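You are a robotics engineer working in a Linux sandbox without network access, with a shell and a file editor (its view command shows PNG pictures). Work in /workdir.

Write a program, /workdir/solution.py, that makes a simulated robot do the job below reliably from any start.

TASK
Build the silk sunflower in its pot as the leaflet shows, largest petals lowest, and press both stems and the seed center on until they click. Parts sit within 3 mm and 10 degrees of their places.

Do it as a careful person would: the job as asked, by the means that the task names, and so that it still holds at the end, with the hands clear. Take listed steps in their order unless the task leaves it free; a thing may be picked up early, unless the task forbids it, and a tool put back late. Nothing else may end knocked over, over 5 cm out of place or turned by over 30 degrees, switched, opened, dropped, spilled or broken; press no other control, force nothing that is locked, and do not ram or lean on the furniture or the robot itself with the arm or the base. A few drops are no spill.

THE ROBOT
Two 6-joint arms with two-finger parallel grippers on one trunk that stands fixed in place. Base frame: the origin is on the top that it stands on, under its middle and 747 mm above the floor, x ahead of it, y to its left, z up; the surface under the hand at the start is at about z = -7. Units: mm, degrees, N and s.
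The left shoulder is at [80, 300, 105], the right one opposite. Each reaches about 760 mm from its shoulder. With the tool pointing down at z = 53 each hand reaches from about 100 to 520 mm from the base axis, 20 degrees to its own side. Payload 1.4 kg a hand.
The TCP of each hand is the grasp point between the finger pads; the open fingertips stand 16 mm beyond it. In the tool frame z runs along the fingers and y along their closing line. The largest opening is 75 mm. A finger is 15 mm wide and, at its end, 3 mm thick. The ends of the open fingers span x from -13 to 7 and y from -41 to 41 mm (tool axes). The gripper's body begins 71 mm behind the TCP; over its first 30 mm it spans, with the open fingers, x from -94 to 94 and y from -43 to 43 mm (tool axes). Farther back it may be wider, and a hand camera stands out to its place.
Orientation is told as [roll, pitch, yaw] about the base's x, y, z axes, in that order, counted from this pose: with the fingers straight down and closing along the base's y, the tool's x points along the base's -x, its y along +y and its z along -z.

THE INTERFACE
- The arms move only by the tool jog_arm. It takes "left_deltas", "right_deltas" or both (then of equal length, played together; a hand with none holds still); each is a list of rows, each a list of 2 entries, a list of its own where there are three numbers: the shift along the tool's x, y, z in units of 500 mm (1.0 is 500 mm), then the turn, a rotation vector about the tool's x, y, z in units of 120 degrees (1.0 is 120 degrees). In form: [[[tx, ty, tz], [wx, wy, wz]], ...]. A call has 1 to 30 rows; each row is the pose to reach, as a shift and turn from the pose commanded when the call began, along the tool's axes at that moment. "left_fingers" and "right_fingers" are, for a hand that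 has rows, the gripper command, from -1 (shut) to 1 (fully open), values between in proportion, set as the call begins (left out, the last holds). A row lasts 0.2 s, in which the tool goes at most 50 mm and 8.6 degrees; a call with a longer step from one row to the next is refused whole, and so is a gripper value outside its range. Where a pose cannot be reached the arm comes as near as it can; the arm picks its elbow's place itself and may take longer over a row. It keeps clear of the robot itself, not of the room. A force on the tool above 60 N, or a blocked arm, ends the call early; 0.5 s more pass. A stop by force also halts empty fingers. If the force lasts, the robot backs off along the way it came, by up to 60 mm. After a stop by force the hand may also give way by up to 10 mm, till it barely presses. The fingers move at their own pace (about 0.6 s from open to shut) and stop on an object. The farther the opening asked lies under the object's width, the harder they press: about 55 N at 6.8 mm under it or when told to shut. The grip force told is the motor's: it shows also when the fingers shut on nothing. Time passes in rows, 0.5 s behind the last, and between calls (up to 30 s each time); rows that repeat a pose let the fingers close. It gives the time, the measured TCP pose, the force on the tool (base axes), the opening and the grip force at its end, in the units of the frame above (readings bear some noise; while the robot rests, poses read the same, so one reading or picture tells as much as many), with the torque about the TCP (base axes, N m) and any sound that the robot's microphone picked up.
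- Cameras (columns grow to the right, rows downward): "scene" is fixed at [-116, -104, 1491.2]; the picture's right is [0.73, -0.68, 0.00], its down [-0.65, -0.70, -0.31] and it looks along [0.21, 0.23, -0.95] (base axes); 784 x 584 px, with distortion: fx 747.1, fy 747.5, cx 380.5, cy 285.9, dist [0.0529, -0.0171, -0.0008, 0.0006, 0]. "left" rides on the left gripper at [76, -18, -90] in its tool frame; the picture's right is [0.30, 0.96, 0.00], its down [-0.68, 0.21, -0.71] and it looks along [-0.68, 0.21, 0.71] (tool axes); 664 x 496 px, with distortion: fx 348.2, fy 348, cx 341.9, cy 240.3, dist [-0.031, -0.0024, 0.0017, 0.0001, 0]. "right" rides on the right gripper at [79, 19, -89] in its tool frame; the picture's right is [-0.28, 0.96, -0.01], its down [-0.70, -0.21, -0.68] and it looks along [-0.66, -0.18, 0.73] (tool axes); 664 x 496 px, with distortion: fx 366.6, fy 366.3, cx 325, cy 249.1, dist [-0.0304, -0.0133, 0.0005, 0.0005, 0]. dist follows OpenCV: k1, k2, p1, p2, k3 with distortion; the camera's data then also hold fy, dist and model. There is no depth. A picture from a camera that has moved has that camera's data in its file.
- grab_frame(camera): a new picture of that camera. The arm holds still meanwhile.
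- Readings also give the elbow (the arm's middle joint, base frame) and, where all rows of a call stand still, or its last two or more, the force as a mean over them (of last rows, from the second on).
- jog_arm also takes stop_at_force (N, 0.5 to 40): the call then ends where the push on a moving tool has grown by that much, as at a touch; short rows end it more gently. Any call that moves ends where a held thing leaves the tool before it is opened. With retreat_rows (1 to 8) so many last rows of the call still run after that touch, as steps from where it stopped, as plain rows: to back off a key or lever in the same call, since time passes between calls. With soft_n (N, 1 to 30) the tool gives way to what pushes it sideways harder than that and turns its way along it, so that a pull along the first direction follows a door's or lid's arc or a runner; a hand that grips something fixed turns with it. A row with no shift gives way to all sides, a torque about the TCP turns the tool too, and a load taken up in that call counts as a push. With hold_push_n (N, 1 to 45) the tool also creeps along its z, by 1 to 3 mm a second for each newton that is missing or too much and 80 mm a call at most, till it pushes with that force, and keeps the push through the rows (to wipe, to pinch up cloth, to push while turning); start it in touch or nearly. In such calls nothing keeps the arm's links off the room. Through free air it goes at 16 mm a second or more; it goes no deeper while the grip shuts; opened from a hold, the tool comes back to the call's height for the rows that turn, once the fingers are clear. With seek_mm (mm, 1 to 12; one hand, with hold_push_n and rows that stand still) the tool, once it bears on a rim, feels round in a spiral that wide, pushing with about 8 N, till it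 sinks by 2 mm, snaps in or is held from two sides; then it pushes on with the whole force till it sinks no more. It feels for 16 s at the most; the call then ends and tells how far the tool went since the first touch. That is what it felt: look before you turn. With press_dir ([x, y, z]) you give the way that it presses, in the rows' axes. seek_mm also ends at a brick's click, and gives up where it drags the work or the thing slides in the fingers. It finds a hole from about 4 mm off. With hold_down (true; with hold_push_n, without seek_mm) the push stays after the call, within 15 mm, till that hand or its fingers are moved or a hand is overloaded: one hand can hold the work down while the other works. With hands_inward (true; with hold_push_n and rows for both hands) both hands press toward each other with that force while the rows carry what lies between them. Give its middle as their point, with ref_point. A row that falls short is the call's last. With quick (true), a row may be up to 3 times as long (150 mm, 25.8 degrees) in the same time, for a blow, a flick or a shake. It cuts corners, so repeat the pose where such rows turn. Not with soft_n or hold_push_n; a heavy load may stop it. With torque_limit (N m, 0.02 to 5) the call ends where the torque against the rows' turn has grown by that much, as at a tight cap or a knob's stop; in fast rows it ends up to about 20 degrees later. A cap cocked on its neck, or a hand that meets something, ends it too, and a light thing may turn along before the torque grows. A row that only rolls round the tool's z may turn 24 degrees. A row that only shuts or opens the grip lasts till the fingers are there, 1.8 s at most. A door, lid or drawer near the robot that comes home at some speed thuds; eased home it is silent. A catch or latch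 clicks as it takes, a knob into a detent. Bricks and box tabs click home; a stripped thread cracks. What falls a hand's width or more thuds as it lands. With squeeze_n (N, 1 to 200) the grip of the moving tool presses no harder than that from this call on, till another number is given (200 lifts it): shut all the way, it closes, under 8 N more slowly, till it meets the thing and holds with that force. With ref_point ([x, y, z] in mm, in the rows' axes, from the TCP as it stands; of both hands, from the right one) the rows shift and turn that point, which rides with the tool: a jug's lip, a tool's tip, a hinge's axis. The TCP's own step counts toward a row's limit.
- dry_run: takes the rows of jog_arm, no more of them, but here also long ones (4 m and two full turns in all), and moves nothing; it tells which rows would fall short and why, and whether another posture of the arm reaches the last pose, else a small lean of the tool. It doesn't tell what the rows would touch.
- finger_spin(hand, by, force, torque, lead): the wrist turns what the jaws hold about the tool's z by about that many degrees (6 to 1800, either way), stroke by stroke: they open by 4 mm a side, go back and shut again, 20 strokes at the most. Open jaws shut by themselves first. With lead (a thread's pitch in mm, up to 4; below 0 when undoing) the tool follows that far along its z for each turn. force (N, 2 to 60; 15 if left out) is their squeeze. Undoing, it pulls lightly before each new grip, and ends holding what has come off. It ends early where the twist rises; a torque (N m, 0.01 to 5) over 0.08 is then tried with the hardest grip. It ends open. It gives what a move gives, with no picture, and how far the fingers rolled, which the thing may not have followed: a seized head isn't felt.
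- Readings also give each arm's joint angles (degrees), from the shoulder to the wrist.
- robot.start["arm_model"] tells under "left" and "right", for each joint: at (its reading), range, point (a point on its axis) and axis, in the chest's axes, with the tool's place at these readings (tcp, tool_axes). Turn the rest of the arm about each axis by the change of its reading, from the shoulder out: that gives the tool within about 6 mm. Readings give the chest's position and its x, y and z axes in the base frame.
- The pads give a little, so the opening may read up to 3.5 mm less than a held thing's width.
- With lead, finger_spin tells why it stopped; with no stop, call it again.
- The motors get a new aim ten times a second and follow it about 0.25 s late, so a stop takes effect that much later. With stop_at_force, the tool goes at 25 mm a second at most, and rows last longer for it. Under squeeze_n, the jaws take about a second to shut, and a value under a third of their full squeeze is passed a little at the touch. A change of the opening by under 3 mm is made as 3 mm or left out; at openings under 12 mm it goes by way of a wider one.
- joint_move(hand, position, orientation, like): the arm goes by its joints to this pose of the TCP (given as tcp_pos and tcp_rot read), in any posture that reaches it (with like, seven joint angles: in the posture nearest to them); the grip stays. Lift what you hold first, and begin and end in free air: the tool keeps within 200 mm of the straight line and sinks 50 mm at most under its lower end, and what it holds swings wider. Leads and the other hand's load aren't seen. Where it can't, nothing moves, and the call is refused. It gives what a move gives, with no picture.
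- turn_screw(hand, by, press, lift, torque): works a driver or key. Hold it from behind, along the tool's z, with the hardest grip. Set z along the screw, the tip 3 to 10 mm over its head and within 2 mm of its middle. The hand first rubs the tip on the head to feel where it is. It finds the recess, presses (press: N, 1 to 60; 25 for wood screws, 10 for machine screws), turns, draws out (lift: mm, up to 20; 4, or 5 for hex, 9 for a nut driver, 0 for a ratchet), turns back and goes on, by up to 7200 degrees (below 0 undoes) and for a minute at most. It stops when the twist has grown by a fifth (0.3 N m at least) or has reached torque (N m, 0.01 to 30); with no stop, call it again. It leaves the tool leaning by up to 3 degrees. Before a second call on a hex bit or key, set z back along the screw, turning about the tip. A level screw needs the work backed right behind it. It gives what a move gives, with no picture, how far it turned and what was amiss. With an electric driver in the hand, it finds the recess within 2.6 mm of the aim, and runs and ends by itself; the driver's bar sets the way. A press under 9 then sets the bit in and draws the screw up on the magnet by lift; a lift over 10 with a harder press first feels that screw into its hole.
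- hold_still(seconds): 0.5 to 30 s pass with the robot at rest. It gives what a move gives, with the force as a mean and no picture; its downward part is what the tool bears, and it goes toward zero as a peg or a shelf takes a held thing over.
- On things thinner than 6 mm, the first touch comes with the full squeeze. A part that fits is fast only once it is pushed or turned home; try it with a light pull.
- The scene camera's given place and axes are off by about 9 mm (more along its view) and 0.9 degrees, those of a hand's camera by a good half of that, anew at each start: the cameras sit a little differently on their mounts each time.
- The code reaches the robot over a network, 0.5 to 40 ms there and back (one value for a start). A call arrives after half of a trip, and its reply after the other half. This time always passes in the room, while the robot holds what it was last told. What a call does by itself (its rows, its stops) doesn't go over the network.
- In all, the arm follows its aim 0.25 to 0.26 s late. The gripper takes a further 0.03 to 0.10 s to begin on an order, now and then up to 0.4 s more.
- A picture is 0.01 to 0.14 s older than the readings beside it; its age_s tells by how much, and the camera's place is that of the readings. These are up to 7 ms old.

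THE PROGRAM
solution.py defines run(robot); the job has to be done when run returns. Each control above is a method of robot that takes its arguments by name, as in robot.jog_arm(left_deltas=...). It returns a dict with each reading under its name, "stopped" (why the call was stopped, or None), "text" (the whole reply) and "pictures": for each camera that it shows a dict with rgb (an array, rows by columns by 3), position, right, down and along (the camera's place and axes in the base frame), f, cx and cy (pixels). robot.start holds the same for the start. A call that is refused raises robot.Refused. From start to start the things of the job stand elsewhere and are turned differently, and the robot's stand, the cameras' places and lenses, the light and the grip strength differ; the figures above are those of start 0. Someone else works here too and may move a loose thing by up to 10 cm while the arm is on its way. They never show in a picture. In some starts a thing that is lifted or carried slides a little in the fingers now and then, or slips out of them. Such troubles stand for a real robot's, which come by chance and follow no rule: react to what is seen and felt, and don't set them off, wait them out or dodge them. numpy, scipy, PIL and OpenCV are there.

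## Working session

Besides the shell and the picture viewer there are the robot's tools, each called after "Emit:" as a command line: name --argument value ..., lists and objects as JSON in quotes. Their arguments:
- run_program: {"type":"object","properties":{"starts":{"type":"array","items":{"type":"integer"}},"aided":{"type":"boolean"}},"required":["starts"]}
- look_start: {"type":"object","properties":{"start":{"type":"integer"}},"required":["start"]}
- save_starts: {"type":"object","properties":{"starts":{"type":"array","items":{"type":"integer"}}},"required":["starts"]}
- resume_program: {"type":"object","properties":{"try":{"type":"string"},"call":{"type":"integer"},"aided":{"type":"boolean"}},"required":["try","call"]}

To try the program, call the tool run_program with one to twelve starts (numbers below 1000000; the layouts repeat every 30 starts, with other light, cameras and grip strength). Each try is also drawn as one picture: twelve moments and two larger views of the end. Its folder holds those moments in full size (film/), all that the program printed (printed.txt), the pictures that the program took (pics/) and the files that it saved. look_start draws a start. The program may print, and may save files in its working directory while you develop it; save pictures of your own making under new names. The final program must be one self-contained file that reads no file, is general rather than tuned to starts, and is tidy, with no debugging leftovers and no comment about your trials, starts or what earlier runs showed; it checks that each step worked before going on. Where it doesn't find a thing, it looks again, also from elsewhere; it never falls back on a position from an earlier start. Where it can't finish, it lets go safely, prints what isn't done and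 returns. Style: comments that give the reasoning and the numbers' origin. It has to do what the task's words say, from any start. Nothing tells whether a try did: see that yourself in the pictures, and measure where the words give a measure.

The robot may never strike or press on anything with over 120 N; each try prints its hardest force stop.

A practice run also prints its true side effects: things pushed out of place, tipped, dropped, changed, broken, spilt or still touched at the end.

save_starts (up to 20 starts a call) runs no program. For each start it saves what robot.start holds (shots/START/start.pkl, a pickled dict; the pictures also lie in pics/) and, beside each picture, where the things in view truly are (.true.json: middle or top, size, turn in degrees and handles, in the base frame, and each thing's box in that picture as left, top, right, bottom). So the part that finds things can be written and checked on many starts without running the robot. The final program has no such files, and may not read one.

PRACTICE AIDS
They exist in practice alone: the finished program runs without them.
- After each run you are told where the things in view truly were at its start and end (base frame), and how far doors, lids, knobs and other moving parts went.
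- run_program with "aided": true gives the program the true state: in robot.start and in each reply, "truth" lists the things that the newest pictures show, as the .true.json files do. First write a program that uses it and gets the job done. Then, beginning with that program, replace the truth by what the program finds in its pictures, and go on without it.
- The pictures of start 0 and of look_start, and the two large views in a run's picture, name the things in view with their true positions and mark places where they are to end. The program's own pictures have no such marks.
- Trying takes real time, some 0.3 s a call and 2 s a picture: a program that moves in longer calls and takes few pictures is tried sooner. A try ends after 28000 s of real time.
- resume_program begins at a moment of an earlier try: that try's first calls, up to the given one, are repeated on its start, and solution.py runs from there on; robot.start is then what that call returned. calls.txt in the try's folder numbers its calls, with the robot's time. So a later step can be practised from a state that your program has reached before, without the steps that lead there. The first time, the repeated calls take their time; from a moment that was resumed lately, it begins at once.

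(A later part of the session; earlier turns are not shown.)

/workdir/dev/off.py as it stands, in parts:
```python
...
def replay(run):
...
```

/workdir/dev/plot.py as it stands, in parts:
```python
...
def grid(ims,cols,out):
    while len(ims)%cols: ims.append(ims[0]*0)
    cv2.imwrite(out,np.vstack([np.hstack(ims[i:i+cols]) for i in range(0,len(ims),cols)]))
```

```bash
cd /workdir && cat dev/src/30_room.py dev/src/40_arm.py
```

```text
# ---------------------------------------------------------------------------------------------
# Keeping clear: the arm is a set of balls, everything else a few simple solids.
# ---------------------------------------------------------------------------------------------
class Post:
    """An upright cylinder."""

    def __init__(self, place, radius, low, high):
        self.place, self.radius, self.low, self.high = np.array(place[:2], float), radius, low, high

    def distance(self, points):
        out = norm(points[..., :2] - self.place) - self.radius
        over = np.maximum(points[..., 2] - self.high, self.low - points[..., 2])
        return np.hypot(np.maximum(out, 0), np.maximum(over, 0)) + np.minimum(np.maximum(out, over), 0)


class Box:
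    def __init__(self, middle, axes, half):
        self.middle, self.axes, self.half = np.array(middle, float), axes, np.array(half, float)

    def distance(self, points):
        out = np.abs((points - self.middle) @ self.axes) - self.half
        return norm(np.maximum(out, 0)) + np.minimum(out.max(-1), 0)


class Balls:
    def __init__(self, middles, radii):
        self.middles, self.radii = middles, radii

    def distance(self, points):
        square = (points ** 2).sum(-1)[..., None] - 2 * points @ self.middles.T + (self.middles ** 2).sum(1)
        return (np.sqrt(np.maximum(square, 0)) - self.radii).min(-1)


# The robot's own fixed parts: the mast between the arms, the arms' feet and foot plates.
STAND = ([Post([0, 0], 52, -20, 130), Post([-15, 0], 40, 130, 900)]
         + [Post(foot_of(side), 48, -20, 135) for side in SIDES.values()]
         + [Box(foot_of(side) + [0, 0, 8], np.eye(3), [38, 102, 16]) for side in SIDES.values()])

# Rows of x, y, z, radius in the tool frame. A finger's y counts outward from its pad.
FINGER_BALLS = np.array([[0, 1.5, 12, 4], [-2, 2, 5, 6], [-4, 3, -4, 8], [-8, 5, -16, 12], [-4, 9, -33, 13],
                         [-22, 8, -30, 13], [-4, 15, -54, 17], [-30, 13, -52, 18], [-60, 13, -62, 18]], float)
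BODY_BALLS = np.array([[x, y, -82, 20] for x in (-12, -44, -76) for y in (-28, 0, 28)]
                      + [[-44, 0, z, 33] for z in (-105, -135, -165)] + [[0, 0, -112, 12], [25, 0, -108, 12],
                                                                         [50, 0, -104, 14]], float)
CAMERA_RADIUS = 21.0
TIP_BALLS = 6  # the first balls of a hand: the fingertips, which are meant to touch things


def hand_balls(opening, camera):
    fingers = np.stack([(FINGER_BALLS + [0, opening / 2, 0, 0]) * [1, sign, 1, 1] for sign in (1, -1)], 1)
    return np.vstack([fingers.reshape(-1, 4), BODY_BALLS, np.r_[camera + [6, 0, -6], CAMERA_RADIUS]])


def arm_balls(side, q, hand):
    """Middles (postures, balls, 3) and radii: the hand's balls, then wrist, forearm and upper arm."""
    origins, _, frames, p, R = chain(side, q)
    middles = [p[:, None] + hand[:, :3] @ R.transpose(0, 2, 1),
               (origins[:, 4] + frames[:, 3] @ [65.0, 0, 0])[:, None], origins[:, 3:4]]
    radii = [hand[:, 3], [40, 45]]
    for start, end, first in ((2, 3, 0.0), (1, 2, 0.4)):
        share = np.linspace(first, 0.85, 5)[:, None]
        middles.append(origins[:, start, None] * (1 - share) + origins[:, end, None] * share)
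        radii.append(np.full(5, 42.0))
    return np.concatenate(middles, 1), np.concatenate(radii)


def clearance(side, q, hand, solids, table, skip=0):
    """Least gap (mm) for each posture, leaving out the hand's first `skip` balls."""
    middles, radii = arm_balls(side, q, hand)
    count = len(hand)
    own = norm(middles[:, :count, None] - middles[:, None, -5:]) - radii[:count, None] - radii[-5:]
    gaps = [own.min((1, 2)) + 10]  # the upper arm is slimmer than its balls
    middles, radii = middles[:, skip:-5], radii[skip:-5]
    gaps.append((middles[..., 2] - table - radii).min(1))
    gaps += [(solid.distance(middles) - radii).min(1) for solid in solids]
    return np.min(gaps, 0)


# How far (mm) the hand moves for one degree of each joint, roughly; spaces the checks on a path.
JOINT_STRIDE = np.array([7.0, 7.0, 6.5, 4.0, 3.0, 2.0])


def between(a, b, stride):
    count = int(norm((b - a) * JOINT_STRIDE) / stride) + 2
    return a + np.linspace(0, 1, count)[:, None] * (b - a)


def find_path(start, goal, gap_at, margin, rng):
    """Joint waypoints that keep `margin`; near an end that has less, as much as that end has."""
    ends = np.array([start, goal])
    end_gaps = np.minimum(gap_at(ends), margin) - 2

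    def free(a, b):
        q = between(a, b, 12)
        away = norm((q[:, None] - ends) * JOINT_STRIDE)
        return bool(np.all(gap_at(q) >= np.minimum((end_gaps + 0.15 * away).min(1), margin)))

    if free(start, goal):
        return [goal]
    low = np.maximum(np.minimum(start, goal) - [25, 45, 45, 40, 10, 10], RANGES[:, 0] + 6)
    high = np.minimum(np.maximum(start, goal) + [25, 10, 25, 25, 10, 10], RANGES[:, 1] - 6)
    trees = [[[start]], [[goal]]]  # each node is kept as its way from the root
    for attempt in range(1500):
        grown, other = trees[attempt % 2], trees[1 - attempt % 2]
        aim = rng.uniform(low, high)
        way = min(grown, key=lambda w: norm((w[-1] - aim) * JOINT_STRIDE))
        step = aim - way[-1]
        node = way[-1] + step * min(1.0, rng.uniform(40, 250) / norm(step * JOINT_STRIDE))
        if not upright_enough(node) or not free(way[-1], node):
            continue
        grown.append(way + [node])
        for meet in sorted(other, key=lambda w: norm((w[-1] - node) * JOINT_STRIDE))[:2]:
            if free(node, meet[-1]):
                path = way + [node] + meet[::-1]
                return straighten(path[::-1] if attempt % 2 else path, free)
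    raise Trouble("no clear way for the arm")


def upright_enough(q):
    """The fingers point down or ahead, and the wrist stays in front of the arm's foot."""
    return -15 < 180 - q[1:4].sum() < 70 and (chain(1.0, q * [0, 1, 1, 1, 1, 1])[0][0, 4, 0] > 120)


def straighten(path, free):
    out, here = [], 0
    while here < len(path) - 1:
        here = next(k for k in range(len(path) - 1, here, -1) if k == here + 1 or free(path[here], path[k]))
        out.append(path[here])
    return out


# ---------------------------------------------------------------------------------------------
# One arm: what its readings mean, and how to bring it somewhere.
# ---------------------------------------------------------------------------------------------
# A link lies at its motor's reading plus an offset (new at each start), a sag under the arm's
# weight and half the gear play behind the last motion. Sag and play come from camera fits.
SAG = np.array([0.0, 0.08, 0.08, 0.25, 0.25, 0.0])  # degrees per N m
PLAY = np.array([0.155, 0.0, 0.0, 0.0, 0.06, 0.06])  # degrees; weight holds joints 2 to 4 to one side
FULL_OPENING = 75.0
ROW_MM, ROW_DEGREES = 32.0, 7.0  # well under the limits of 50 mm and 8.6 degrees


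class Arm:
    def __init__(self, rig, name):
        self.rig, self.name, self.side = rig, name, SIDES[name]
        self.offset, self.sag, self.play = np.zeros(6), SAG.copy(), np.zeros(6)
        self.reading = None
        self.opening = FULL_OPENING  # as last ordered
        self.load = np.zeros((0, 4))  # balls round what is held, tool frame
        self.note(rig.robot.start)
        self.command = p, R = forward(self.side, self.reading)
        picture = rig.robot.start["pictures"][name]
        self.told_mount = R.T @ (picture["position"] - p), R.T @ camera_axes(picture)
        self.mount = self.told_mount

    def note(self, reply):
        """Merge the rounded pose and joint readings, and follow the play in the gears."""
        name = self.name
        q = np.array(reply[name + "_joint angles"], float)[REAL_JOINTS]
        p, R = forward(self.side, q)
        told = Rotation.from_euler("xyz", reply[name + "_tcp_rot"], degrees=True).as_matrix() @ TOOL_DOWN
        misfit = np.r_[reply[name + "_tcp_pos"] - p, turn_of(told @ R.T), np.zeros(6)]
        q = q + np.linalg.lstsq(np.vstack([jacobian(self.side, q), np.eye(6)]), misfit, rcond=None)[0]
        if self.reading is not None:
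            self.play = np.clip(self.play - (q - self.reading), -PLAY, PLAY)
        self.reading = q
        self.force = np.array(reply[name + "_force"], float)
        self.width = float(reply[name + "_gripper_width"])

    def true_joints(self, reading, play=0.0):
        return reading + self.offset + self.sag * gravity_torque(self.side, reading) + play

    def reading_for(self, q):
        return 2 * q - self.true_joints(q)

    @property
    def q(self):
        return self.true_joints(self.reading, self.play)

    @property
    def pose(self):
        return forward(self.side, self.q)

    def solve(self, p, R, room=3.0):
        """True joint angles for a tool pose, or None if the motors would be near a stop."""
        q = inverse(self.side, p, R)
        return q if q is not None and joint_room(self.reading_for(q)) >= room else None

    def heading(self, point):
        return bearing_of(point - foot_of(self.side))

    def hand(self, opening=None):
        opening = max(self.width, self.opening) if opening is None else opening
        return np.vstack([hand_balls(opening, self.mount[0]), self.load])

    def solid(self):
        middles, radii = arm_balls(self.side, self.q, self.hand())
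        return Balls(middles[0], radii + 10)

    def send(self, poses, opening=None, **options):
        """Command tool poses (as the motors read them), 30 rows at most; True if all were reached."""
        p0, R0 = self.command
        rows = [[list(R0.T @ (p - p0) / 500), list(turn_of(R0.T @ R) / 120)] for p, R in poses]
        if opening is not None:
            self.opening = opening
            options[self.name + "_fingers"] = float(np.clip(2 * opening / FULL_OPENING - 1, -1, 1))
        reply = self.rig.note(self.rig.robot.jog_arm(**{self.name + "_deltas": rows}, **options))
        done = not reply["stopped"] and "out of reach" not in reply["text"]
        self.command = poses[-1] if done else forward(self.side, self.reading)
        return done

    def follow(self, path, speed=1.0, opening=None):
        """Go through true joint waypoints, easing in and out, and come to rest."""
        corners = [inverse(self.side, *self.command)] + [self.reading_for(q) for q in path]
        fine = np.vstack([between(a, b, 3) for a, b in zip(corners, corners[1:])])
        p, R = forward(self.side, fine)
        turned = norm(turn_of(R[1:] @ R[:-1].transpose(0, 2, 1)))
        effort = np.r_[0, np.cumsum(np.maximum(norm(np.diff(p, axis=0)) / ROW_MM, turned / ROW_DEGREES))] / speed
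        count = int(effort[-1]) + 3
        pace = np.minimum(np.minimum(np.arange(count) + 0.7, np.arange(count)[::-1] + 0.5) / 2, 1)
        pace = np.r_[pace[:count // 2], np.ones(int(np.ceil(max(effort[-1] - pace.sum(), 0)))), pace[count // 2:]]
        marks = np.cumsum(pace) / pace.sum() * effort[-1]
        rows = np.stack([np.interp(marks, effort, joint) for joint in fine.T], 1)
        poses = list(zip(*forward(self.side, np.vstack([rows, rows[-1]]))))
        for first in range(0, len(poses), 30):
            if not self.send(poses[first:first + 30], opening if first == 0 else None):
                raise Trouble("the %s arm was stopped on its way" % self.name)
        # Friction leaves the tool to either side of its command, so over many free moves the
        # readings also tell where the command lies.
        (p, R), (p1, R1) = self.command, forward(self.side, self.reading)
        self.command = p + 0.1 * (p1 - p), turn(0.1 * turn_of(R1 @ R.T)) @ R

    def gap_at(self, q, opening=None, without=(), skip=0):
        solids = self.rig.solids(self, without)
        return clearance(self.side, q, self.hand(opening), solids, self.rig.table, skip)

    def travel(self, q, opening=None, margin=25.0):
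        """Go to a posture round whatever is in the way."""
        widest = max(self.width, self.opening, opening or 0)
        hand, solids = self.hand(widest), self.rig.solids(self)
        path = find_path(self.q, q, lambda x: clearance(self.side, x, hand, solids, self.rig.table), margin,
                         self.rig.rng)
        self.follow(path, opening=opening)

    def line(self, p, R=None, speed=0.5, opening=None):
        """Go straight to a true tool pose."""
        p0, R0 = self.pose
        swing = np.zeros(3) if R is None else turn_of(R @ R0.T)
        shares = np.linspace(0, 1, int(max(norm(p - p0) / 10, norm(swing) / 5)) + 2)[1:]
        path = [self.solve(p0 + s * (p - p0), turn(s * swing) @ R0, 0.5) for s in shares]
        if any(q is None for q in path):
            raise Trouble("the %s arm cannot reach along a line" % self.name)
        self.follow(path, speed, opening)

    def fingers(self, opening, squeeze=None, rows=5):
        options = {} if squeeze is None else {"squeeze_n": squeeze}
        self.send([self.command] * rows, opening, **options)

    def look(self):
        picture = self.rig.robot.grab_frame(camera=self.name)["pictures"][self.name]
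        return View(picture, self)
```

```bash
cd /workdir && cat dev/src/50_view.py dev/src/60_calib.py dev/src/70_rig.py dev/devkit.py dev/e2.py dev/off.py
```

```text
# ---------------------------------------------------------------------------------------------
# Pictures
# ---------------------------------------------------------------------------------------------
def camera_axes(picture):
    u, _, v = np.linalg.svd(np.array([picture["right"], picture["down"], picture["along"]], float).T)
    return u @ v


class View:
    """A picture with its lens and its camera's place; for a hand camera, the calibrated place."""

    def __init__(self, picture, arm=None):
        self.rgb = np.ascontiguousarray(picture["rgb"][..., :3], np.uint8)
        self.focal = np.array([picture["f"], picture.get("fy", picture["f"])], float)
        self.centre = np.array([picture["cx"], picture["cy"]], float)
        self.dist = np.array(picture.get("dist", np.zeros(5)), float)
        self.place, self.axes = np.array(picture["position"], float), camera_axes(picture)
        self.arm = arm
        if arm is not None:
            R = self.axes @ arm.told_mount[1].T
            self.reading = inverse(arm.side, self.place - R @ arm.told_mount[0], R)
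            self.play, self.width = arm.play.copy(), arm.width
            self.relocate()

    def relocate(self):
        arm = self.arm
        self.tool = p, R = forward(arm.side, arm.true_joints(self.reading, self.play))
        self.place, self.axes = p + R @ arm.mount[0], R @ arm.mount[1]

    def bend(self, xy):
        k1, k2, p1, p2, k3 = self.dist
        x, y = xy[..., 0], xy[..., 1]
        r2 = np.minimum(x * x + y * y, 2.5)  # the polynomial folds back far outside the picture
        k = 1 + r2 * (k1 + r2 * (k2 + r2 * k3))
        return np.stack([x * k + 2 * p1 * x * y + p2 * (r2 + 2 * x * x),
                         y * k + 2 * p2 * x * y + p1 * (r2 + 2 * y * y)], -1)

    def pixels(self, points):
        c = (points - self.place) @ self.axes
        return self.bend(c[..., :2] / np.maximum(c[..., 2:], 1e-3 * norm(c)[..., None])) * self.focal + self.centre

    def flat(self, pixels):
        """Where a pinhole camera with unit focal length would show these pixels."""
        seen = (np.asarray(pixels, float) - self.centre) / self.focal
        xy = seen
        for _ in range(6):
            xy = xy + seen - self.bend(xy)
        return xy

    def rays(self, pixels):
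        xy = self.flat(pixels)
        return unit(np.concatenate([xy, np.ones_like(xy[..., :1])], -1) @ self.axes.T)

    def on_level(self, pixels, z):
        rays = self.rays(pixels)
        return self.place + rays * ((z - self.place[2]) / np.minimum(rays[..., 2:], -1e-3))

    def inside(self, pixels, border=2):
        high = np.array(self.rgb.shape[1::-1]) - 1 - border
        return np.all((pixels >= border) & (pixels <= high), -1)

    def zoom(self, point):
        """Pixels per mm at a point."""
        return self.focal[0] / max((point - self.place) @ self.axes[:, 2], 1.0)


# ---------------------------------------------------------------------------------------------
# Calibration. The readings are off by degrees, the fits are a millimetre wide. So each start
# begins with pictures from many postures; the joint offsets and the cameras' mounts are those
# that make the same specks (leaflet, parts, room) line up in all of them.
# ---------------------------------------------------------------------------------------------
# Spreads of the unknowns: joint offsets (degrees), mount shift (mm), mount turn (degrees), sag.
SPREAD = np.array([1.6] * 6 + [4.0] * 3 + [0.5] * 3 + [1e-3, 0.02, 0.02, 0.05, 0.05, 1e-3])


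def speck_tracks(views):
    """Specks seen in three or more views: view numbers, speck numbers, pinhole coordinates."""
    sift = cv2.SIFT_create(1100, contrastThreshold=0.02)
    found = []
    for view in views:
        keys, looks = sift.detectAndCompute(cv2.cvtColor(view.rgb, cv2.COLOR_RGB2GRAY), None)
        if looks is None:
            keys, looks = [], np.ones((0, 128), np.float32)
        pixels = np.array([key.pt for key in keys]).reshape(-1, 2) - 0.25  # SIFT's doubling shifts them
        found.append((view.flat(pixels), np.sqrt(looks / np.maximum(looks.sum(1, keepdims=True), 1))))
    parent = {}

    def root(node):
        while parent.setdefault(node, node) != node:
            node = parent[node]
        return node

    for i, (xy_i, looks_i) in enumerate(found):
        for j, (xy_j, looks_j) in enumerate(found[:i]):
            if min(len(xy_i), len(xy_j)) < 20:
                continue
            apart = np.sqrt(np.maximum(2 - 2 * looks_i @ looks_j.T, 0))
            best, two = apart.argmin(1), np.partition(apart, 1, axis=1)
            good = (two[:, 0] < 0.75 * two[:, 1]) & (apart.argmin(0)[best] == np.arange(len(best)))
            good &= norm(xy_i - xy_j[best]) > 0.01  # specks on the fingers ride along
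            good = np.flatnonzero(good)
            if len(good) < 16:
                continue
            _, agree = cv2.findEssentialMat(xy_i[good], xy_j[best[good]], np.eye(3), cv2.USAC_ACCURATE,
                                            0.999, 0.8 / views[i].focal[0])
            if agree is not None and agree.sum() >= 14:
                for k in good[agree[:, 0] > 0]:
                    parent[root((i, k))] = root((j, best[k]))
    tracks = {}
    for node in parent:
        tracks.setdefault(root(node), []).append(node)
    tracks = [t for t in tracks.values() if len({i for i, _ in t}) == len(t) >= 3]
    if len(tracks) < 100:
        raise Trouble("too few specks to calibrate the arms")
    return (np.array([i for t in tracks for i, _ in t]), np.repeat(np.arange(len(tracks)), list(map(len, tracks))),
            np.array([found[i][0][k] for t in tracks for i, k in t]))


def cross_matrix(v):
    return np.cross(np.eye(3), v[..., None, :])


def calibrate(arms, views, tracks=None):
    """Bundle adjustment. Sets the arms' offsets and mounts; gives the well-seen specks' places."""
    which, speck, seen = tracks or speck_tracks(views)
    size, count = len(SPREAD), speck[-1] + 1
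    owner = np.array([arms.index(view.arm) for view in views])
    readings, plays = np.array([v.reading for v in views]), np.array([v.play for v in views])
    focal = np.array([view.focal[0] for view in views])[which, None]

    def cameras(x):
        places, axes = np.zeros((len(views), 3)), np.zeros((len(views), 3, 3))
        for k, (arm, part) in enumerate(zip(arms, x)):
            arm.offset, arm.sag = part[:6].copy(), SAG + part[12:]
            arm.mount = arm.told_mount[0] + part[6:9], turn(part[9:12]) @ arm.told_mount[1]
            mine = owner == k
            p, R = forward(arm.side, arm.true_joints(readings[mine], plays[mine]))
            places[mine], axes[mine] = p + R @ arm.mount[0], R @ arm.mount[1]
        return places, axes

    def by_speck(values):
        return np.add.reduceat(values, np.searchsorted(speck, np.arange(count)))

    x = np.zeros((len(arms), size))
    places, axes = cameras(x)
    # First guess: the depth along a speck's first ray at which its other rays pass nearest.
    rays = unit(np.einsum("nij,nj->ni", axes[which], np.c_[seen, np.ones(len(seen))]))
    first = np.searchsorted(speck, np.arange(count))
    tries = places[which[first], None] + np.geomspace(150, 5000, 40)[:, None] * rays[first, None]
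    misses = by_speck(norm(unit(tries[speck] - places[which, None]) - rays[:, None]))
    points = tries[np.arange(count), misses.argmin(1)]

    for step in range(45):
        moves = []
        for k in range(size):
            nudged = cameras(x + 1e-3 * np.eye(size)[k])
            moves.append(np.c_[nudged[0] - places, np.radians(turn_of(nudged[1] @ axes.transpose(0, 2, 1)))] / 1e-3)
        moves = np.stack(moves, -1)
        sight = points[speck] - places[which]
        c = np.einsum("nji,nj->ni", axes[which], sight)
        depth = np.maximum(c[:, 2:], 30)
        error = (c[:, :2] / depth - seen) * focal
        # Wrong matches lose their say as the tolerance shrinks from 25 px to the specks' own noise.
        weight = 1 / np.sqrt(1 + (norm(error) / max(0.5, 25 * 0.82 ** step)) ** 2) / 0.6
        lens = np.concatenate([np.tile(np.eye(2), (len(c), 1, 1)), -(c[:, :2] / depth)[..., None]], 2)
        d_point = (weight[:, None] * focal / depth)[..., None] * lens @ axes[which].transpose(0, 2, 1)
        d_own = np.concatenate([-d_point, d_point @ cross_matrix(sight)], 2) @ moves[which]
        d_arms = np.concatenate([d_own * (owner[which] == k)[:, None, None] for k in range(len(arms))], 2)
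        misfit = (error * weight[:, None])[..., None]
        damping = (3 / norm(points - places.mean(0)))[:, None, None] ** 2 * np.eye(3)
        inverse_point = np.linalg.inv(by_speck(d_point.transpose(0, 2, 1) @ d_point) + damping)
        mixed, pull = by_speck(d_arms.transpose(0, 2, 1) @ d_point), by_speck(d_point.transpose(0, 2, 1) @ misfit)
        prior, flat = np.tile(SPREAD, len(arms)) ** -2.0, d_arms.reshape(-1, x.size)
        normal = flat.T @ flat + np.diag(prior) - (mixed @ inverse_point @ mixed.transpose(0, 2, 1)).sum(0)
        slope = flat.T @ misfit.ravel() + prior * x.ravel() - (mixed @ inverse_point @ pull).sum(0)[:, 0]
        change = -np.linalg.solve(normal, slope)
        points -= (inverse_point @ (pull + mixed.transpose(0, 2, 1) @ change[:, None]))[..., 0]
        x += change.reshape(x.shape)
        places, axes = cameras(x)

    for view in views:
        view.relocate()
    good = norm(error) < 1.5
    if min(good[owner[which] == k].sum() for k in range(len(arms))) < 300:
        raise Trouble("the pictures do not agree well enough to calibrate the arms")
    spread = np.sqrt(np.trace(inverse_point, axis1=1, axis2=2))
    DEBUG.update(x=x, cov=np.linalg.inv(normal), err=norm(error), which=which)
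    return points[(by_speck(good.astype(int)) >= 3) & (spread < 5)]


class Rig:
    """Both arms and what is known of the table."""

    def __init__(self, robot):
        self.robot, self.rng = robot, np.random.default_rng(0)
        self.table = 0.0
        self.things = {}  # name: solids to keep clear of
        self.sounds = ""
        self.arms = []
        self.arms = [Arm(self, name) for name in SIDES]

    def note(self, reply):
        for arm in self.arms:
            arm.note(reply)
        return reply

    def other(self, arm):
        return self.arms[1 - self.arms.index(arm)]

    def solids(self, arm, without=()):
        return (STAND + [self.other(arm).solid()]
                + [solid for name, solids in self.things.items() if name not in without for solid in solids])

    def scene(self):
        return View(self.robot.grab_frame(camera="scene")["pictures"]["scene"])


import pickle, json, time
DEBUG = {}
class Tap:
    """records every call"""
    def __init__(s, robot): s.r=robot; s.start=robot.start; s.Refused=robot.Refused; s.log=[('start',{},robot.start,'')]; s.tag=''
    def __getattr__(s, name):
        f=getattr(s.r,name)
        def call(**kw):
            rep=f(**kw); s.log.append((name,kw,rep,s.tag)); return rep
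        return call
    def save(s):
        pickle.dump(s.log,open('log.pkl','wb'))
def truth_solids(rig):
    T=rig.robot.start['truth']; rig.table=[t for t in T if 'planter' in t['name']][0]['foot_top_z'][0]
    for k,t in enumerate(T):
        c=np.array(t['centre']);sz=np.array(t['size']);R=turn([0,0,t['yaw']])
        if t['name']=='leaflet':
            rig.things['leaflet']=[Box(c-R[:,1]*32,R@turn([-27,0,0]),[sz[0]/2+5,12,sz[2]*.57]),Box(c+R[:,1]*32,R@turn([27,0,0]),[sz[0]/2+5,12,sz[2]*.57])]
        elif t['name']=='stem block': rig.things[k]=[Box(c,R,sz/2)]
        else: rig.things[k]=[Post(c,sz[0]/2,*t['foot_top_z'])]
    return T
def view_posture(arm,target,yaw,lean,rise,back,rig,margin=14):
    p=target+rise*UP-back*level(yaw)
    q=arm.solve(p,tool_axes(yaw,lean),5)
    return q if q is not None and arm.gap_at(q,75)[0]>margin else None
def run(robot):
    robot=Tap(robot); rig=Rig(robot); T=truth_solids(rig); rng=np.random.default_rng(2)
    try:
        park=lambda a:a.solve(foot_of(a.side)+250*level(a.side*50.)+230*UP,tool_axes(a.side*50,28))
        for a in rig.arms:
            p,R=a.pose; a.line(p-40*level(a.heading(p))+50*UP,tool_axes(a.heading(p),10)); a.travel(park(a))
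        robot.tag='scene';rig.scene()
        views=[]
        C=np.array([570,-50,120.])
        for a in rig.arms:
            n=0;robot.tag='cal'
            while n<16:
                p=np.array([rng.uniform(170,380),rng.uniform(-400,400),rng.uniform(150,320)])
                if a.side*p[1]<-120: continue
                y=bearing_of(C-p)+rng.uniform(-35,35)
                q=a.solve(p,tool_axes(y,rng.uniform(-5,50))@turn([rng.uniform(-20,20),0,rng.uniform(-30,30)]),6)
                if q is None or a.gap_at(q)[0]<45: continue
                a.travel(q,margin=40); views.append(a.look()); n+=1
            a.travel(park(a),margin=40)
        pts=calibrate(rig.arms,views); print(DEBUG['x'].round(2),np.median(DEBUG['err']))
        for a in rig.arms:
            for t in T:
                if t['name'] in('leaflet','stem block'): continue
                c=at_height(t['centre'],t['foot_top_z'][1]); 
                if 'stem' in t['name']: c[2]-=25
                if norm(c-foot_of(a.side))>(480 if 'stem' in t['name'] or 'planter' in t['name'] else min(660,norm(c-foot_of(-a.side)))): continue
                n=0;robot.tag=t['name']
                for k in range(200):
                    q=view_posture(a,c,a.heading(c)+rng.uniform(-45,45),rng.uniform(0,45),rng.uniform(25,55),rng.uniform(-10,40),rig)
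                    if q is None: continue
                    try: a.travel(q)
                    except Trouble as e: print(t['name'],e); continue
                    a.look(); n+=1
                    if n==3: break
            a.travel(park(a))
        robot.tag='scene';rig.scene()
    finally: robot.save()
"""offline helpers: load the sources and replay a log"""
import glob,sys,os,types
sys.path.insert(0,'/workdir/dev')
for f in ['/workdir/dev/devkit.py']+sorted(glob.glob('/workdir/dev/src/[1-8]*.py')): exec(compile(open(f).read(),f,'exec'))
from plot import plot,grid
np.set_printoptions(suppress=True,precision=2,linewidth=220)
def replay(run):
    log=pickle.load(open(run+'/log.pkl','rb'))
    rig=Rig(types.SimpleNamespace(start=log[0][2])); views=[]
    for k,(name,kw,rep,tag) in enumerate(log):
        if name=='grab_frame':
            c=kw['camera'];v=View(rep['pictures'][c],None if c=='scene' else rig.arms[list(SIDES).index(c)]);v.tag=tag;v.call=k;v.truth=rep.get('truth');views.append(v)
            if c!='scene': v.fused=v.arm.reading.copy()
        elif 'left_tcp_pos' in rep: rig.note(rep)
    return rig,views,log
```

```bash
cd /workdir && cat dev/fit1.py dev/ba1.py dev/plot.py dev/tile.py; ls runs runs/011_start5 runs/011_start5/pics | head -80
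```

```text
exec(open('/workdir/dev/off.py').read())
def feats(side,q,play,mount,x):
    # nonlinear pose at current fit, and linear features (n,6,k): shift of the camera, turn(rad)
    qq=q+x[:6]+(SAG+x[12:])*gravity_torque(side,q)+play
    o,ax,fr,p,R=chain(side,qq);C=p+R@(mount[0]+x[6:9]);A=R@turn(x[9:12])@mount[1]
    tw=lambda org,a:np.c_[np.cross(a,C-org),a]*np.pi/180
    Jq=[tw(o[:,k],ax[:,k]) for k in range(6)];g=gravity_torque(side,q);F={}
    for k in range(6):
        F[f'off{k+1}']=Jq[k];F[f'sag{k+1}']=Jq[k]*g[:,k:k+1];F[f'play{k+1}']=Jq[k]*(play[:,k:k+1]/max(PLAY[k],1e-9))
        a=np.radians(q[:,k:k+1]-[0,0,90,60,90,0][k]);F[f'lin{k+1}']=Jq[k]*a;F[f'quad{k+1}']=Jq[k]*a*a;F[f'sgn{k+1}']=Jq[k]*np.tanh(g[:,k:k+1]/(.1 if k<5 else .02))
        for m in (1,2,3,6): F[f'sin{m}_{k+1}']=Jq[k]*np.sin(m*a);F[f'cos{m}_{k+1}']=Jq[k]*np.cos(m*a)
        for i in range(3):
            par=np.tile(np.eye(3),(len(q),1,1)) if k==0 else fr[:,k-1]
            F[f'len{k+1}{"xyz"[i]}']=np.c_[par[:,:,i],0*C];F[f'tilt{k+1}{"xyz"[i]}']=tw(o[:,k],par[:,:,i])
    for i in range(3): F[f'm{i}']=np.c_[R[:,:,i],0*C];F[f'r{i}']=tw(C,R[:,:,i])
    return C,A,F,Jq,g
D=[]
for run in sorted(glob.glob('runs/*/ba.pkl')):
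    d=pickle.load(open(run,'rb'))
    if not isinstance(d,dict): continue
    N=len(d['C']);y=np.zeros((N,6));F={};Q=np.zeros((6*N,6*N));G=np.zeros((N,6))
    for k,side in enumerate((1.,-1.)):
        m=d['side']==side;x=d['x'][k];C,A,f,Jq,g=feats(side,d['q'][m],d['play'][m],d['mount'][side],x);G[m]=g
        y[m]=np.c_[d['C'][m]-C,np.radians(turn_of(d['R'][m]@A.transpose(0,2,1)))]
        for j in range(6): y[m]+=f[f'off{j+1}']*x[j]+f[f'sag{j+1}']*(SAG+x[12:])[j]+f[f'play{j+1}']*PLAY[j]
        for i in range(3): y[m]+=f[f'm{i}']*x[6+i]+f[f'r{i}']*x[9+i]
        for n_,v in f.items(): a=np.zeros((N,6));a[m]=v;F[n_,k]=a.ravel()
        Jm=np.stack(Jq,-1)
        for i,J_ in zip(np.flatnonzero(m),Jm): Q[6*i:6*i+6,6*i:6*i+6]=J_@np.diag(np.array([.04,.02,.02,.03,.04,.04])**2)@J_.T+np.diag([.05**2]*3+[1e-8]*3)
    S=(d['S']+d['S'].T)/2;Qi=np.linalg.inv(Q);W=Qi-Qi@np.linalg.solve(S+Qi,Qi);w,U=np.linalg.eigh((W+W.T)/2);L=(U*np.sqrt(np.maximum(w,0))).T
    D.append(dict(run=run,L=L,y=y.ravel(),F=F,d=d,G=G))
BASE={**{f'off{k}':3 for k in range(1,7)},**{f'm{i}':6 for i in range(3)},**{f'r{i}':.5 for i in range(3)}}
def solve(shared,own={},show=False):
    own={**BASE,**own};ns=len(shared);H=np.eye(ns)*1e-2;g=np.zeros(ns);parts=[]
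    for e in D:
        A=e['L']@np.array([e['F'][n,k]*s for k in (0,1) for n,s in own.items()]).T
        B=e['L']@np.array([e['F'][n,0]+e['F'][n,1] for n in shared]).T;y=e['L']@e['y']
        P=np.eye(len(y))-A@np.linalg.solve(A.T@A+np.eye(A.shape[1]),A.T);H+=B.T@P@B;g+=B.T@P@y;parts.append((A,B,y,P))
    s=np.linalg.solve(H,g);cost=0
    for e,(A,B,y,P) in zip(D,parts):
        r=y-B@s;cost+=r@P@r+np.linalg.slogdet(A.T@A+np.eye(A.shape[1]))[1]
        e['x']=np.linalg.solve(A.T@A+np.eye(A.shape[1]),A.T@r).reshape(2,-1)*list(own.values())
    if show: print(round(cost),dict(zip(shared,zip(s.round(3),np.sqrt(np.diag(np.linalg.inv(H))).round(3)))).__repr__().replace('np.float64',''))
    return cost
if __name__=='__main__':
    sh=['sag2','sag3','sag4','sag5','sag6','play1','play5','play6'];own={}
    c0=solve(sh,own,True);print('dof',sum((e['d']['good']>15).sum()*6 for e in D))
    names=sorted({n for n,k in D[0]['F']})
    for it in range(6):
        r=[(solve(sh+[n],own),'S',n) for n in names if n not in sh and n not in BASE]+[(solve(sh,{**own,n:.2}),'O',n) for n in names if n not in own and n not in BASE]
        r.sort();print([(round(a),b,c) for a,b,c in r[:6]])
        if r[0][1]=='S': sh.append(r[0][2])
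        else: own[r[0][2]]=.2
    solve(sh,own,True);print(own);X=np.vstack([e['x'] for e in D]);print(X.std(0),X.mean(0));print(X[:,12:])
exec(open('/workdir/dev/off.py').read())
import scipy.sparse as sp
run=sys.argv[1]
rig,V,log=replay(run);V=[v for v in V if v.arm]
cal=[v for v in V if v.tag=='cal'];t=time.time();calibrate(rig.arms,cal);print('cal time',time.time()-t);xcal=DEBUG['x']
for v in V: v.relocate()
Ccal=np.array([v.place for v in V]);Rcal=np.array([v.axes for v in V])
ci,pi,ob=speck_tracks(V);calibrate(rig.arms,V,(ci,pi,ob))
R=np.array([v.axes for v in V]);C=np.array([v.place for v in V]);R_=R.copy();C_=C.copy();N=len(V)
rays=unit(np.einsum("nij,nj->ni",R[ci],np.c_[ob,np.ones(len(ob))]));first=np.searchsorted(pi,np.arange(pi[-1]+1))
tries=C[ci[first],None]+np.geomspace(100,5000,80)[:,None]*rays[first,None]
X=tries[np.arange(len(first)),np.add.reduceat(norm(unit(tries[pi]-C[ci,None])-rays[:,None]),first).argmin(1)]
for it in range(40):
    d=X[pi]-C[ci];c=np.einsum('nji,nj->ni',R[ci],d);z=np.maximum(c[:,2],30)
    r=(c[:,:2]/z[:,None]-ob)*340;e=norm(r)
    sc=max(.4,10*.8**it);w=1/(1+(e/sc/2)**2)/.4
    Jc=np.zeros((len(e),2,3));Jc[:,0,0]=Jc[:,1,1]=1/z;Jc[:,:,2]=-c[:,:2]/z[:,None]**2
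    Jx=340*w[:,None,None]*Jc@np.swapaxes(R[ci],1,2)
    Jall=np.concatenate([-Jx,Jx@cross_matrix(d),Jx],2)
    cols=np.concatenate([ci[:,None]*6+np.arange(6),6*N+pi[:,None]*3+np.arange(3)],1)
    Jm=sp.csr_matrix((Jall.ravel(),(np.repeat(np.arange(2*len(e)),9),np.repeat(cols,2,0).ravel())),shape=(2*len(e),6*N+3*len(X)))
    pw=np.r_[np.tile([1/3.]*3+[1/.02]*3,N),np.repeat(3/norm(X-C.mean(0)),3)]**2
    pr=np.r_[np.c_[C-C_,np.radians(turn_of(R@np.swapaxes(R_,1,2)))].ravel(),np.zeros(3*len(X))]
    H=(Jm.T@Jm+sp.diags(pw)).tocsc();g=Jm.T@(r*w[:,None]).ravel()+pw*pr
    Hp=H[6*N:,6*N:].tobsr((3,3));Hi=sp.bsr_matrix((np.linalg.inv(Hp.data),Hp.indices,Hp.indptr));B=H[:6*N,6*N:]
    S=(H[:6*N,:6*N]-B@Hi@B.T).toarray();dc=-np.linalg.solve(S,g[:6*N]-B@(Hi@g[6*N:]));dx=-Hi@(g[6*N:]+B.T@dc)
    dc=dc.reshape(N,6);C+=dc[:,:3];R=turn(np.degrees(dc[:,3:]))@R;X+=dx.reshape(-1,3)
good=np.bincount(ci[e<1.2],minlength=N)
print(run,'median',np.median(e).round(2),'good',good)
pickle.dump(dict(C=C,R=R,S=S-np.diag(pw[:6*N]),good=good,side=np.array([v.arm.side for v in V]),q=np.array([v.reading for v in V]),play=np.array([v.play for v in V]),tags=[v.tag for v in V],mount={a.side:a.told_mount for a in rig.arms},x=DEBUG['x'],xcal=xcal,Ccal=Ccal,Rcal=Rcal,X=X),open(run+'/ba.pkl','wb'))
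import numpy as np,cv2
def plot(series,W=420,H=280,title='',scatter=False):
    im=np.full((H,W,3),255,'u1');A=np.vstack([np.c_[x,y] for x,y in series]);lo,hi=A.min(0),A.max(0);hi=np.maximum(hi,lo+1e-6)
    cols=[(200,0,0),(0,0,220),(0,150,0),(150,0,150),(0,140,200),(80,80,80)]
    f=lambda P:np.c_[40+(P[:,0]-lo[0])/(hi[0]-lo[0])*(W-50),H-20-(P[:,1]-lo[1])/(hi[1]-lo[1])*(H-40)].astype('i4')
    for v in np.linspace(lo[1],hi[1],5):
        y=f(np.array([[lo[0],v]]))[0,1];cv2.line(im,(40,y),(W,y),(220,220,220));cv2.putText(im,'%.2f'%v,(0,y),0,.35,(0,0,0))
    for v in np.linspace(lo[0],hi[0],5):
        x=f(np.array([[v,lo[1]]]))[0,0];cv2.putText(im,'%.1f'%v,(x-20,H-5),0,.35,(0,0,0))
    for (x,y),c in zip(series,cols*5):
        P=f(np.c_[x,y])
        if not scatter: cv2.polylines(im,[P],False,c)
        for p in P: cv2.circle(im,tuple(map(int,p)),1+scatter,c,-1)
    cv2.putText(im,title,(50,12),0,.45,(0,0,0));return im
def grid(ims,cols,out):
    while len(ims)%cols: ims.append(ims[0]*0)
    cv2.imwrite(out,np.vstack([np.hstack(ims[i:i+cols]) for i in range(0,len(ims),cols)]))
import sys,cv2,numpy as np
# tile.py out cols scale rot files...
out,cols,sc,rot=sys.argv[1],int(sys.argv[2]),float(sys.argv[3]),int(sys.argv[4])
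ims=[]
for f in sys.argv[5:]:
    im=cv2.imread(f)
    if rot and 'scene' not in f: im=im[::-1,::-1]
    im=cv2.resize(im,(int(664*sc),int(496*sc)),interpolation=cv2.INTER_AREA if sc<1 else cv2.INTER_CUBIC).copy()
    cv2.putText(im,f.split('/')[-1][:-4],(3,14),0,.5,(0,0,255),1)
    ims.append(im)
while len(ims)%cols: ims.append(ims[0]*0)
cv2.imwrite(out,np.vstack([np.hstack(ims[i:i+cols]) for i in range(0,len(ims),cols)]))
runs:
002_start1
004_start0
005_start0
006_start0
006_start13
007_start0
008_start0
009_start0
010_start0
010_start1
011_start12
011_start14
011_start25
011_start27
011_start5
011_start9

runs/011_start5:
ba.pkl
calls.txt
film
film.png
log.pkl
pics
printed.txt
solution.py

runs/011_start5/pics:
000_left.json
000_left.png
000_right.json
000_right.png
000_scene.json
000_scene.png
006_scene.json
006_scene.png
008_left.json
008_left.png
011_left.json
011_left.png
013_left.json
013_left.png
016_left.json
016_left.png
018_left.json
018_left.png
021_left.json
021_left.png
023_left.json
023_left.png
026_left.json
026_left.png
028_left.json
028_left.png
030_left.json
030_left.png
033_left.json
033_left.png
035_left.json
035_left.png
037_left.json
037_left.png
040_left.json
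040_left.png
042_left.json
042_left.png
044_left.json
044_left.png
048_right.json
048_right.png
051_right.json
051_right.png
053_right.json
053_right.png
056_right.json
056_right.png
058_right.json
058_right.png
060_right.json
```

View /workdir/start0/pics/000_scene.png

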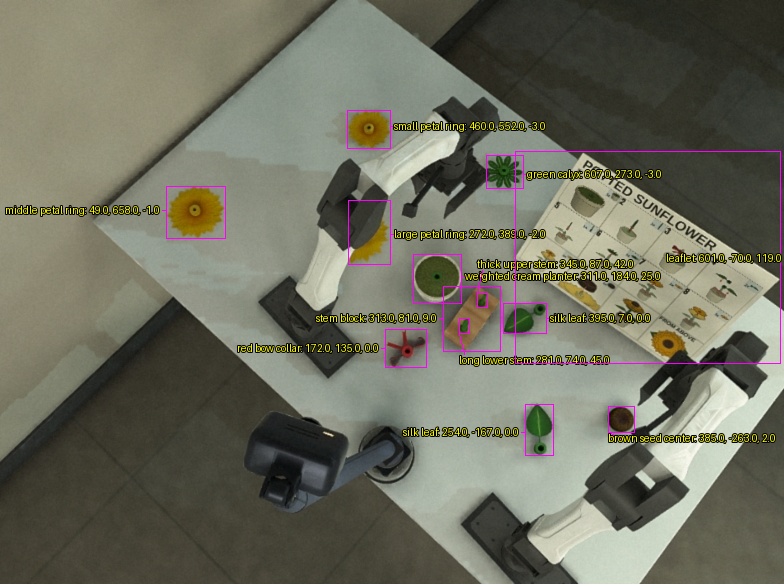

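```bash
cd /workdir && cat > dev/t.py <<'E'
exec(open('/workdir/dev/off.py').read())
rig,V,log=replay('runs/011_start5')
print([(v.call,v.tag[:9],v.arm.name[0]) for v in V if v.arm and v.tag!='cal'])
for t in log[0][2]['truth']: print(t)
seen=set();ims=[]
for v in V:
    if v.arm and v.tag!='cal' and v.tag not in seen:
        seen.add(v.tag);ims.append(v.rgb[::-1,::-1,::-1])
grid(ims,3,'viz/a.png')
E
python3 dev/t.py
```

```text
[(73, 'weighted ', 'l'), (75, 'weighted ', 'l'), (77, 'weighted ', 'l'), (79, 'silk leaf', 'l'), (81, 'silk leaf', 'l'), (83, 'silk leaf', 'l'), (85, 'green cal', 'l'), (87, 'green cal', 'l'), (89, 'green cal', 'l'), (91, 'large pet', 'l'), (93, 'large pet', 'l'), (95, 'large pet', 'l'), (97, 'middle pe', 'l'), (99, 'middle pe', 'l'), (101, 'middle pe', 'l'), (103, 'small pet', 'l'), (105, 'small pet', 'l'), (107, 'small pet', 'l'), (110, 'long lowe', 'l'), (112, 'long lowe', 'l'), (114, 'long lowe', 'l'), (116, 'thick upp', 'l'), (118, 'thick upp', 'l'), (120, 'thick upp', 'l'), (123, 'red bow c', 'r'), (125, 'red bow c', 'r'), (127, 'red bow c', 'r'), (129, 'silk leaf', 'r'), (131, 'silk leaf', 'r'), (133, 'silk leaf', 'r'), (135, 'brown see', 'r'), (137, 'brown see', 'r'), (139, 'brown see', 'r')]
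{'name': 'weighted cream planter', 'centre': [288.0, 319.0, 33.0], 'size': [99.0, 99.0, 66.0], 'yaw': 45.0, 'tilt': 0, 'foot_top_z': [0.0, 66.0]}
{'name': 'red bow collar', 'centre': [404.0, -155.0, 7.0], 'size': [86.0, 53.0, 15.0], 'yaw': 24.0, 'tilt': 0, 'foot_top_z': [0.0, 15.0]}
{'name': 'silk leaf', 'centre': [195.0, -50.0, 7.0], 'size': [102.0, 54.0, 15.0], 'yaw': -129.0, 'tilt': 0, 'foot_top_z': [0.0, 15.0]}
{'name': 'silk leaf', 'centre': [393.0, 82.0, 7.0], 'size': [102.0, 54.0, 15.0], 'yaw': -100.0, 'tilt': 0, 'foot_top_z': [0.0, 15.0]}
{'name': 'green calyx', 'centre': [188.0, 632.0, 4.0], 'size': [83.0, 79.0, 9.0], 'yaw': 146.0, 'tilt': 0, 'foot_top_z': [-2.0, 10.0]}
{'name': 'large petal ring', 'centre': [331.0, 496.0, 5.0], 'size': [145.0, 138.0, 18.0], 'yaw': -84.0, 'tilt': 0, 'foot_top_z': [-2.0, 12.0]}
{'name': 'middle petal ring', 'centre': [22.0, 511.0, 6.0], 'size': [123.0, 117.0, 13.0], 'yaw': 144.0, 'tilt': 0, 'foot_top_z': [-1.0, 13.0]}
{'name': 'small petal ring', 'centre': [627.0, 597.0, 5.0], 'size': [98.0, 93.0, 11.0], 'yaw': -30.0, 'tilt': 0, 'foot_top_z': [-2.0, 12.0]}
{'name': 'long lower stem', 'centre': [219.0, 153.0, 53.0], 'size': [17.0, 17.0, 94.0], 'yaw': -71.0, 'tilt': 0, 'foot_top_z': [6.0, 100.0]}
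{'name': 'thick upper stem', 'centre': [284.0, 169.0, 50.0], 'size': [15.0, 15.0, 89.0], 'yaw': -117.0, 'tilt': 0, 'foot_top_z': [6.0, 95.0]}
{'name': 'brown seed center', 'centre': [320.0, -62.0, 10.0], 'size': [49.0, 49.0, 20.0], 'yaw': -67.0, 'tilt': 0, 'foot_top_z': [0.0, 20.0]}
{'name': 'stem block', 'centre': [252.0, 161.0, 17.0], 'size': [57.0, 123.0, 34.0], 'yaw': -77.0, 'tilt': 0, 'foot_top_z': [0.0, 34.0]}
{'name': 'leaflet', 'centre': [562.0, 110.0, 126.0], 'size': [400.0, 183.0, 253.0], 'yaw': -92.0, 'tilt': 0, 'foot_top_z': [0.0, 253.0]}
```

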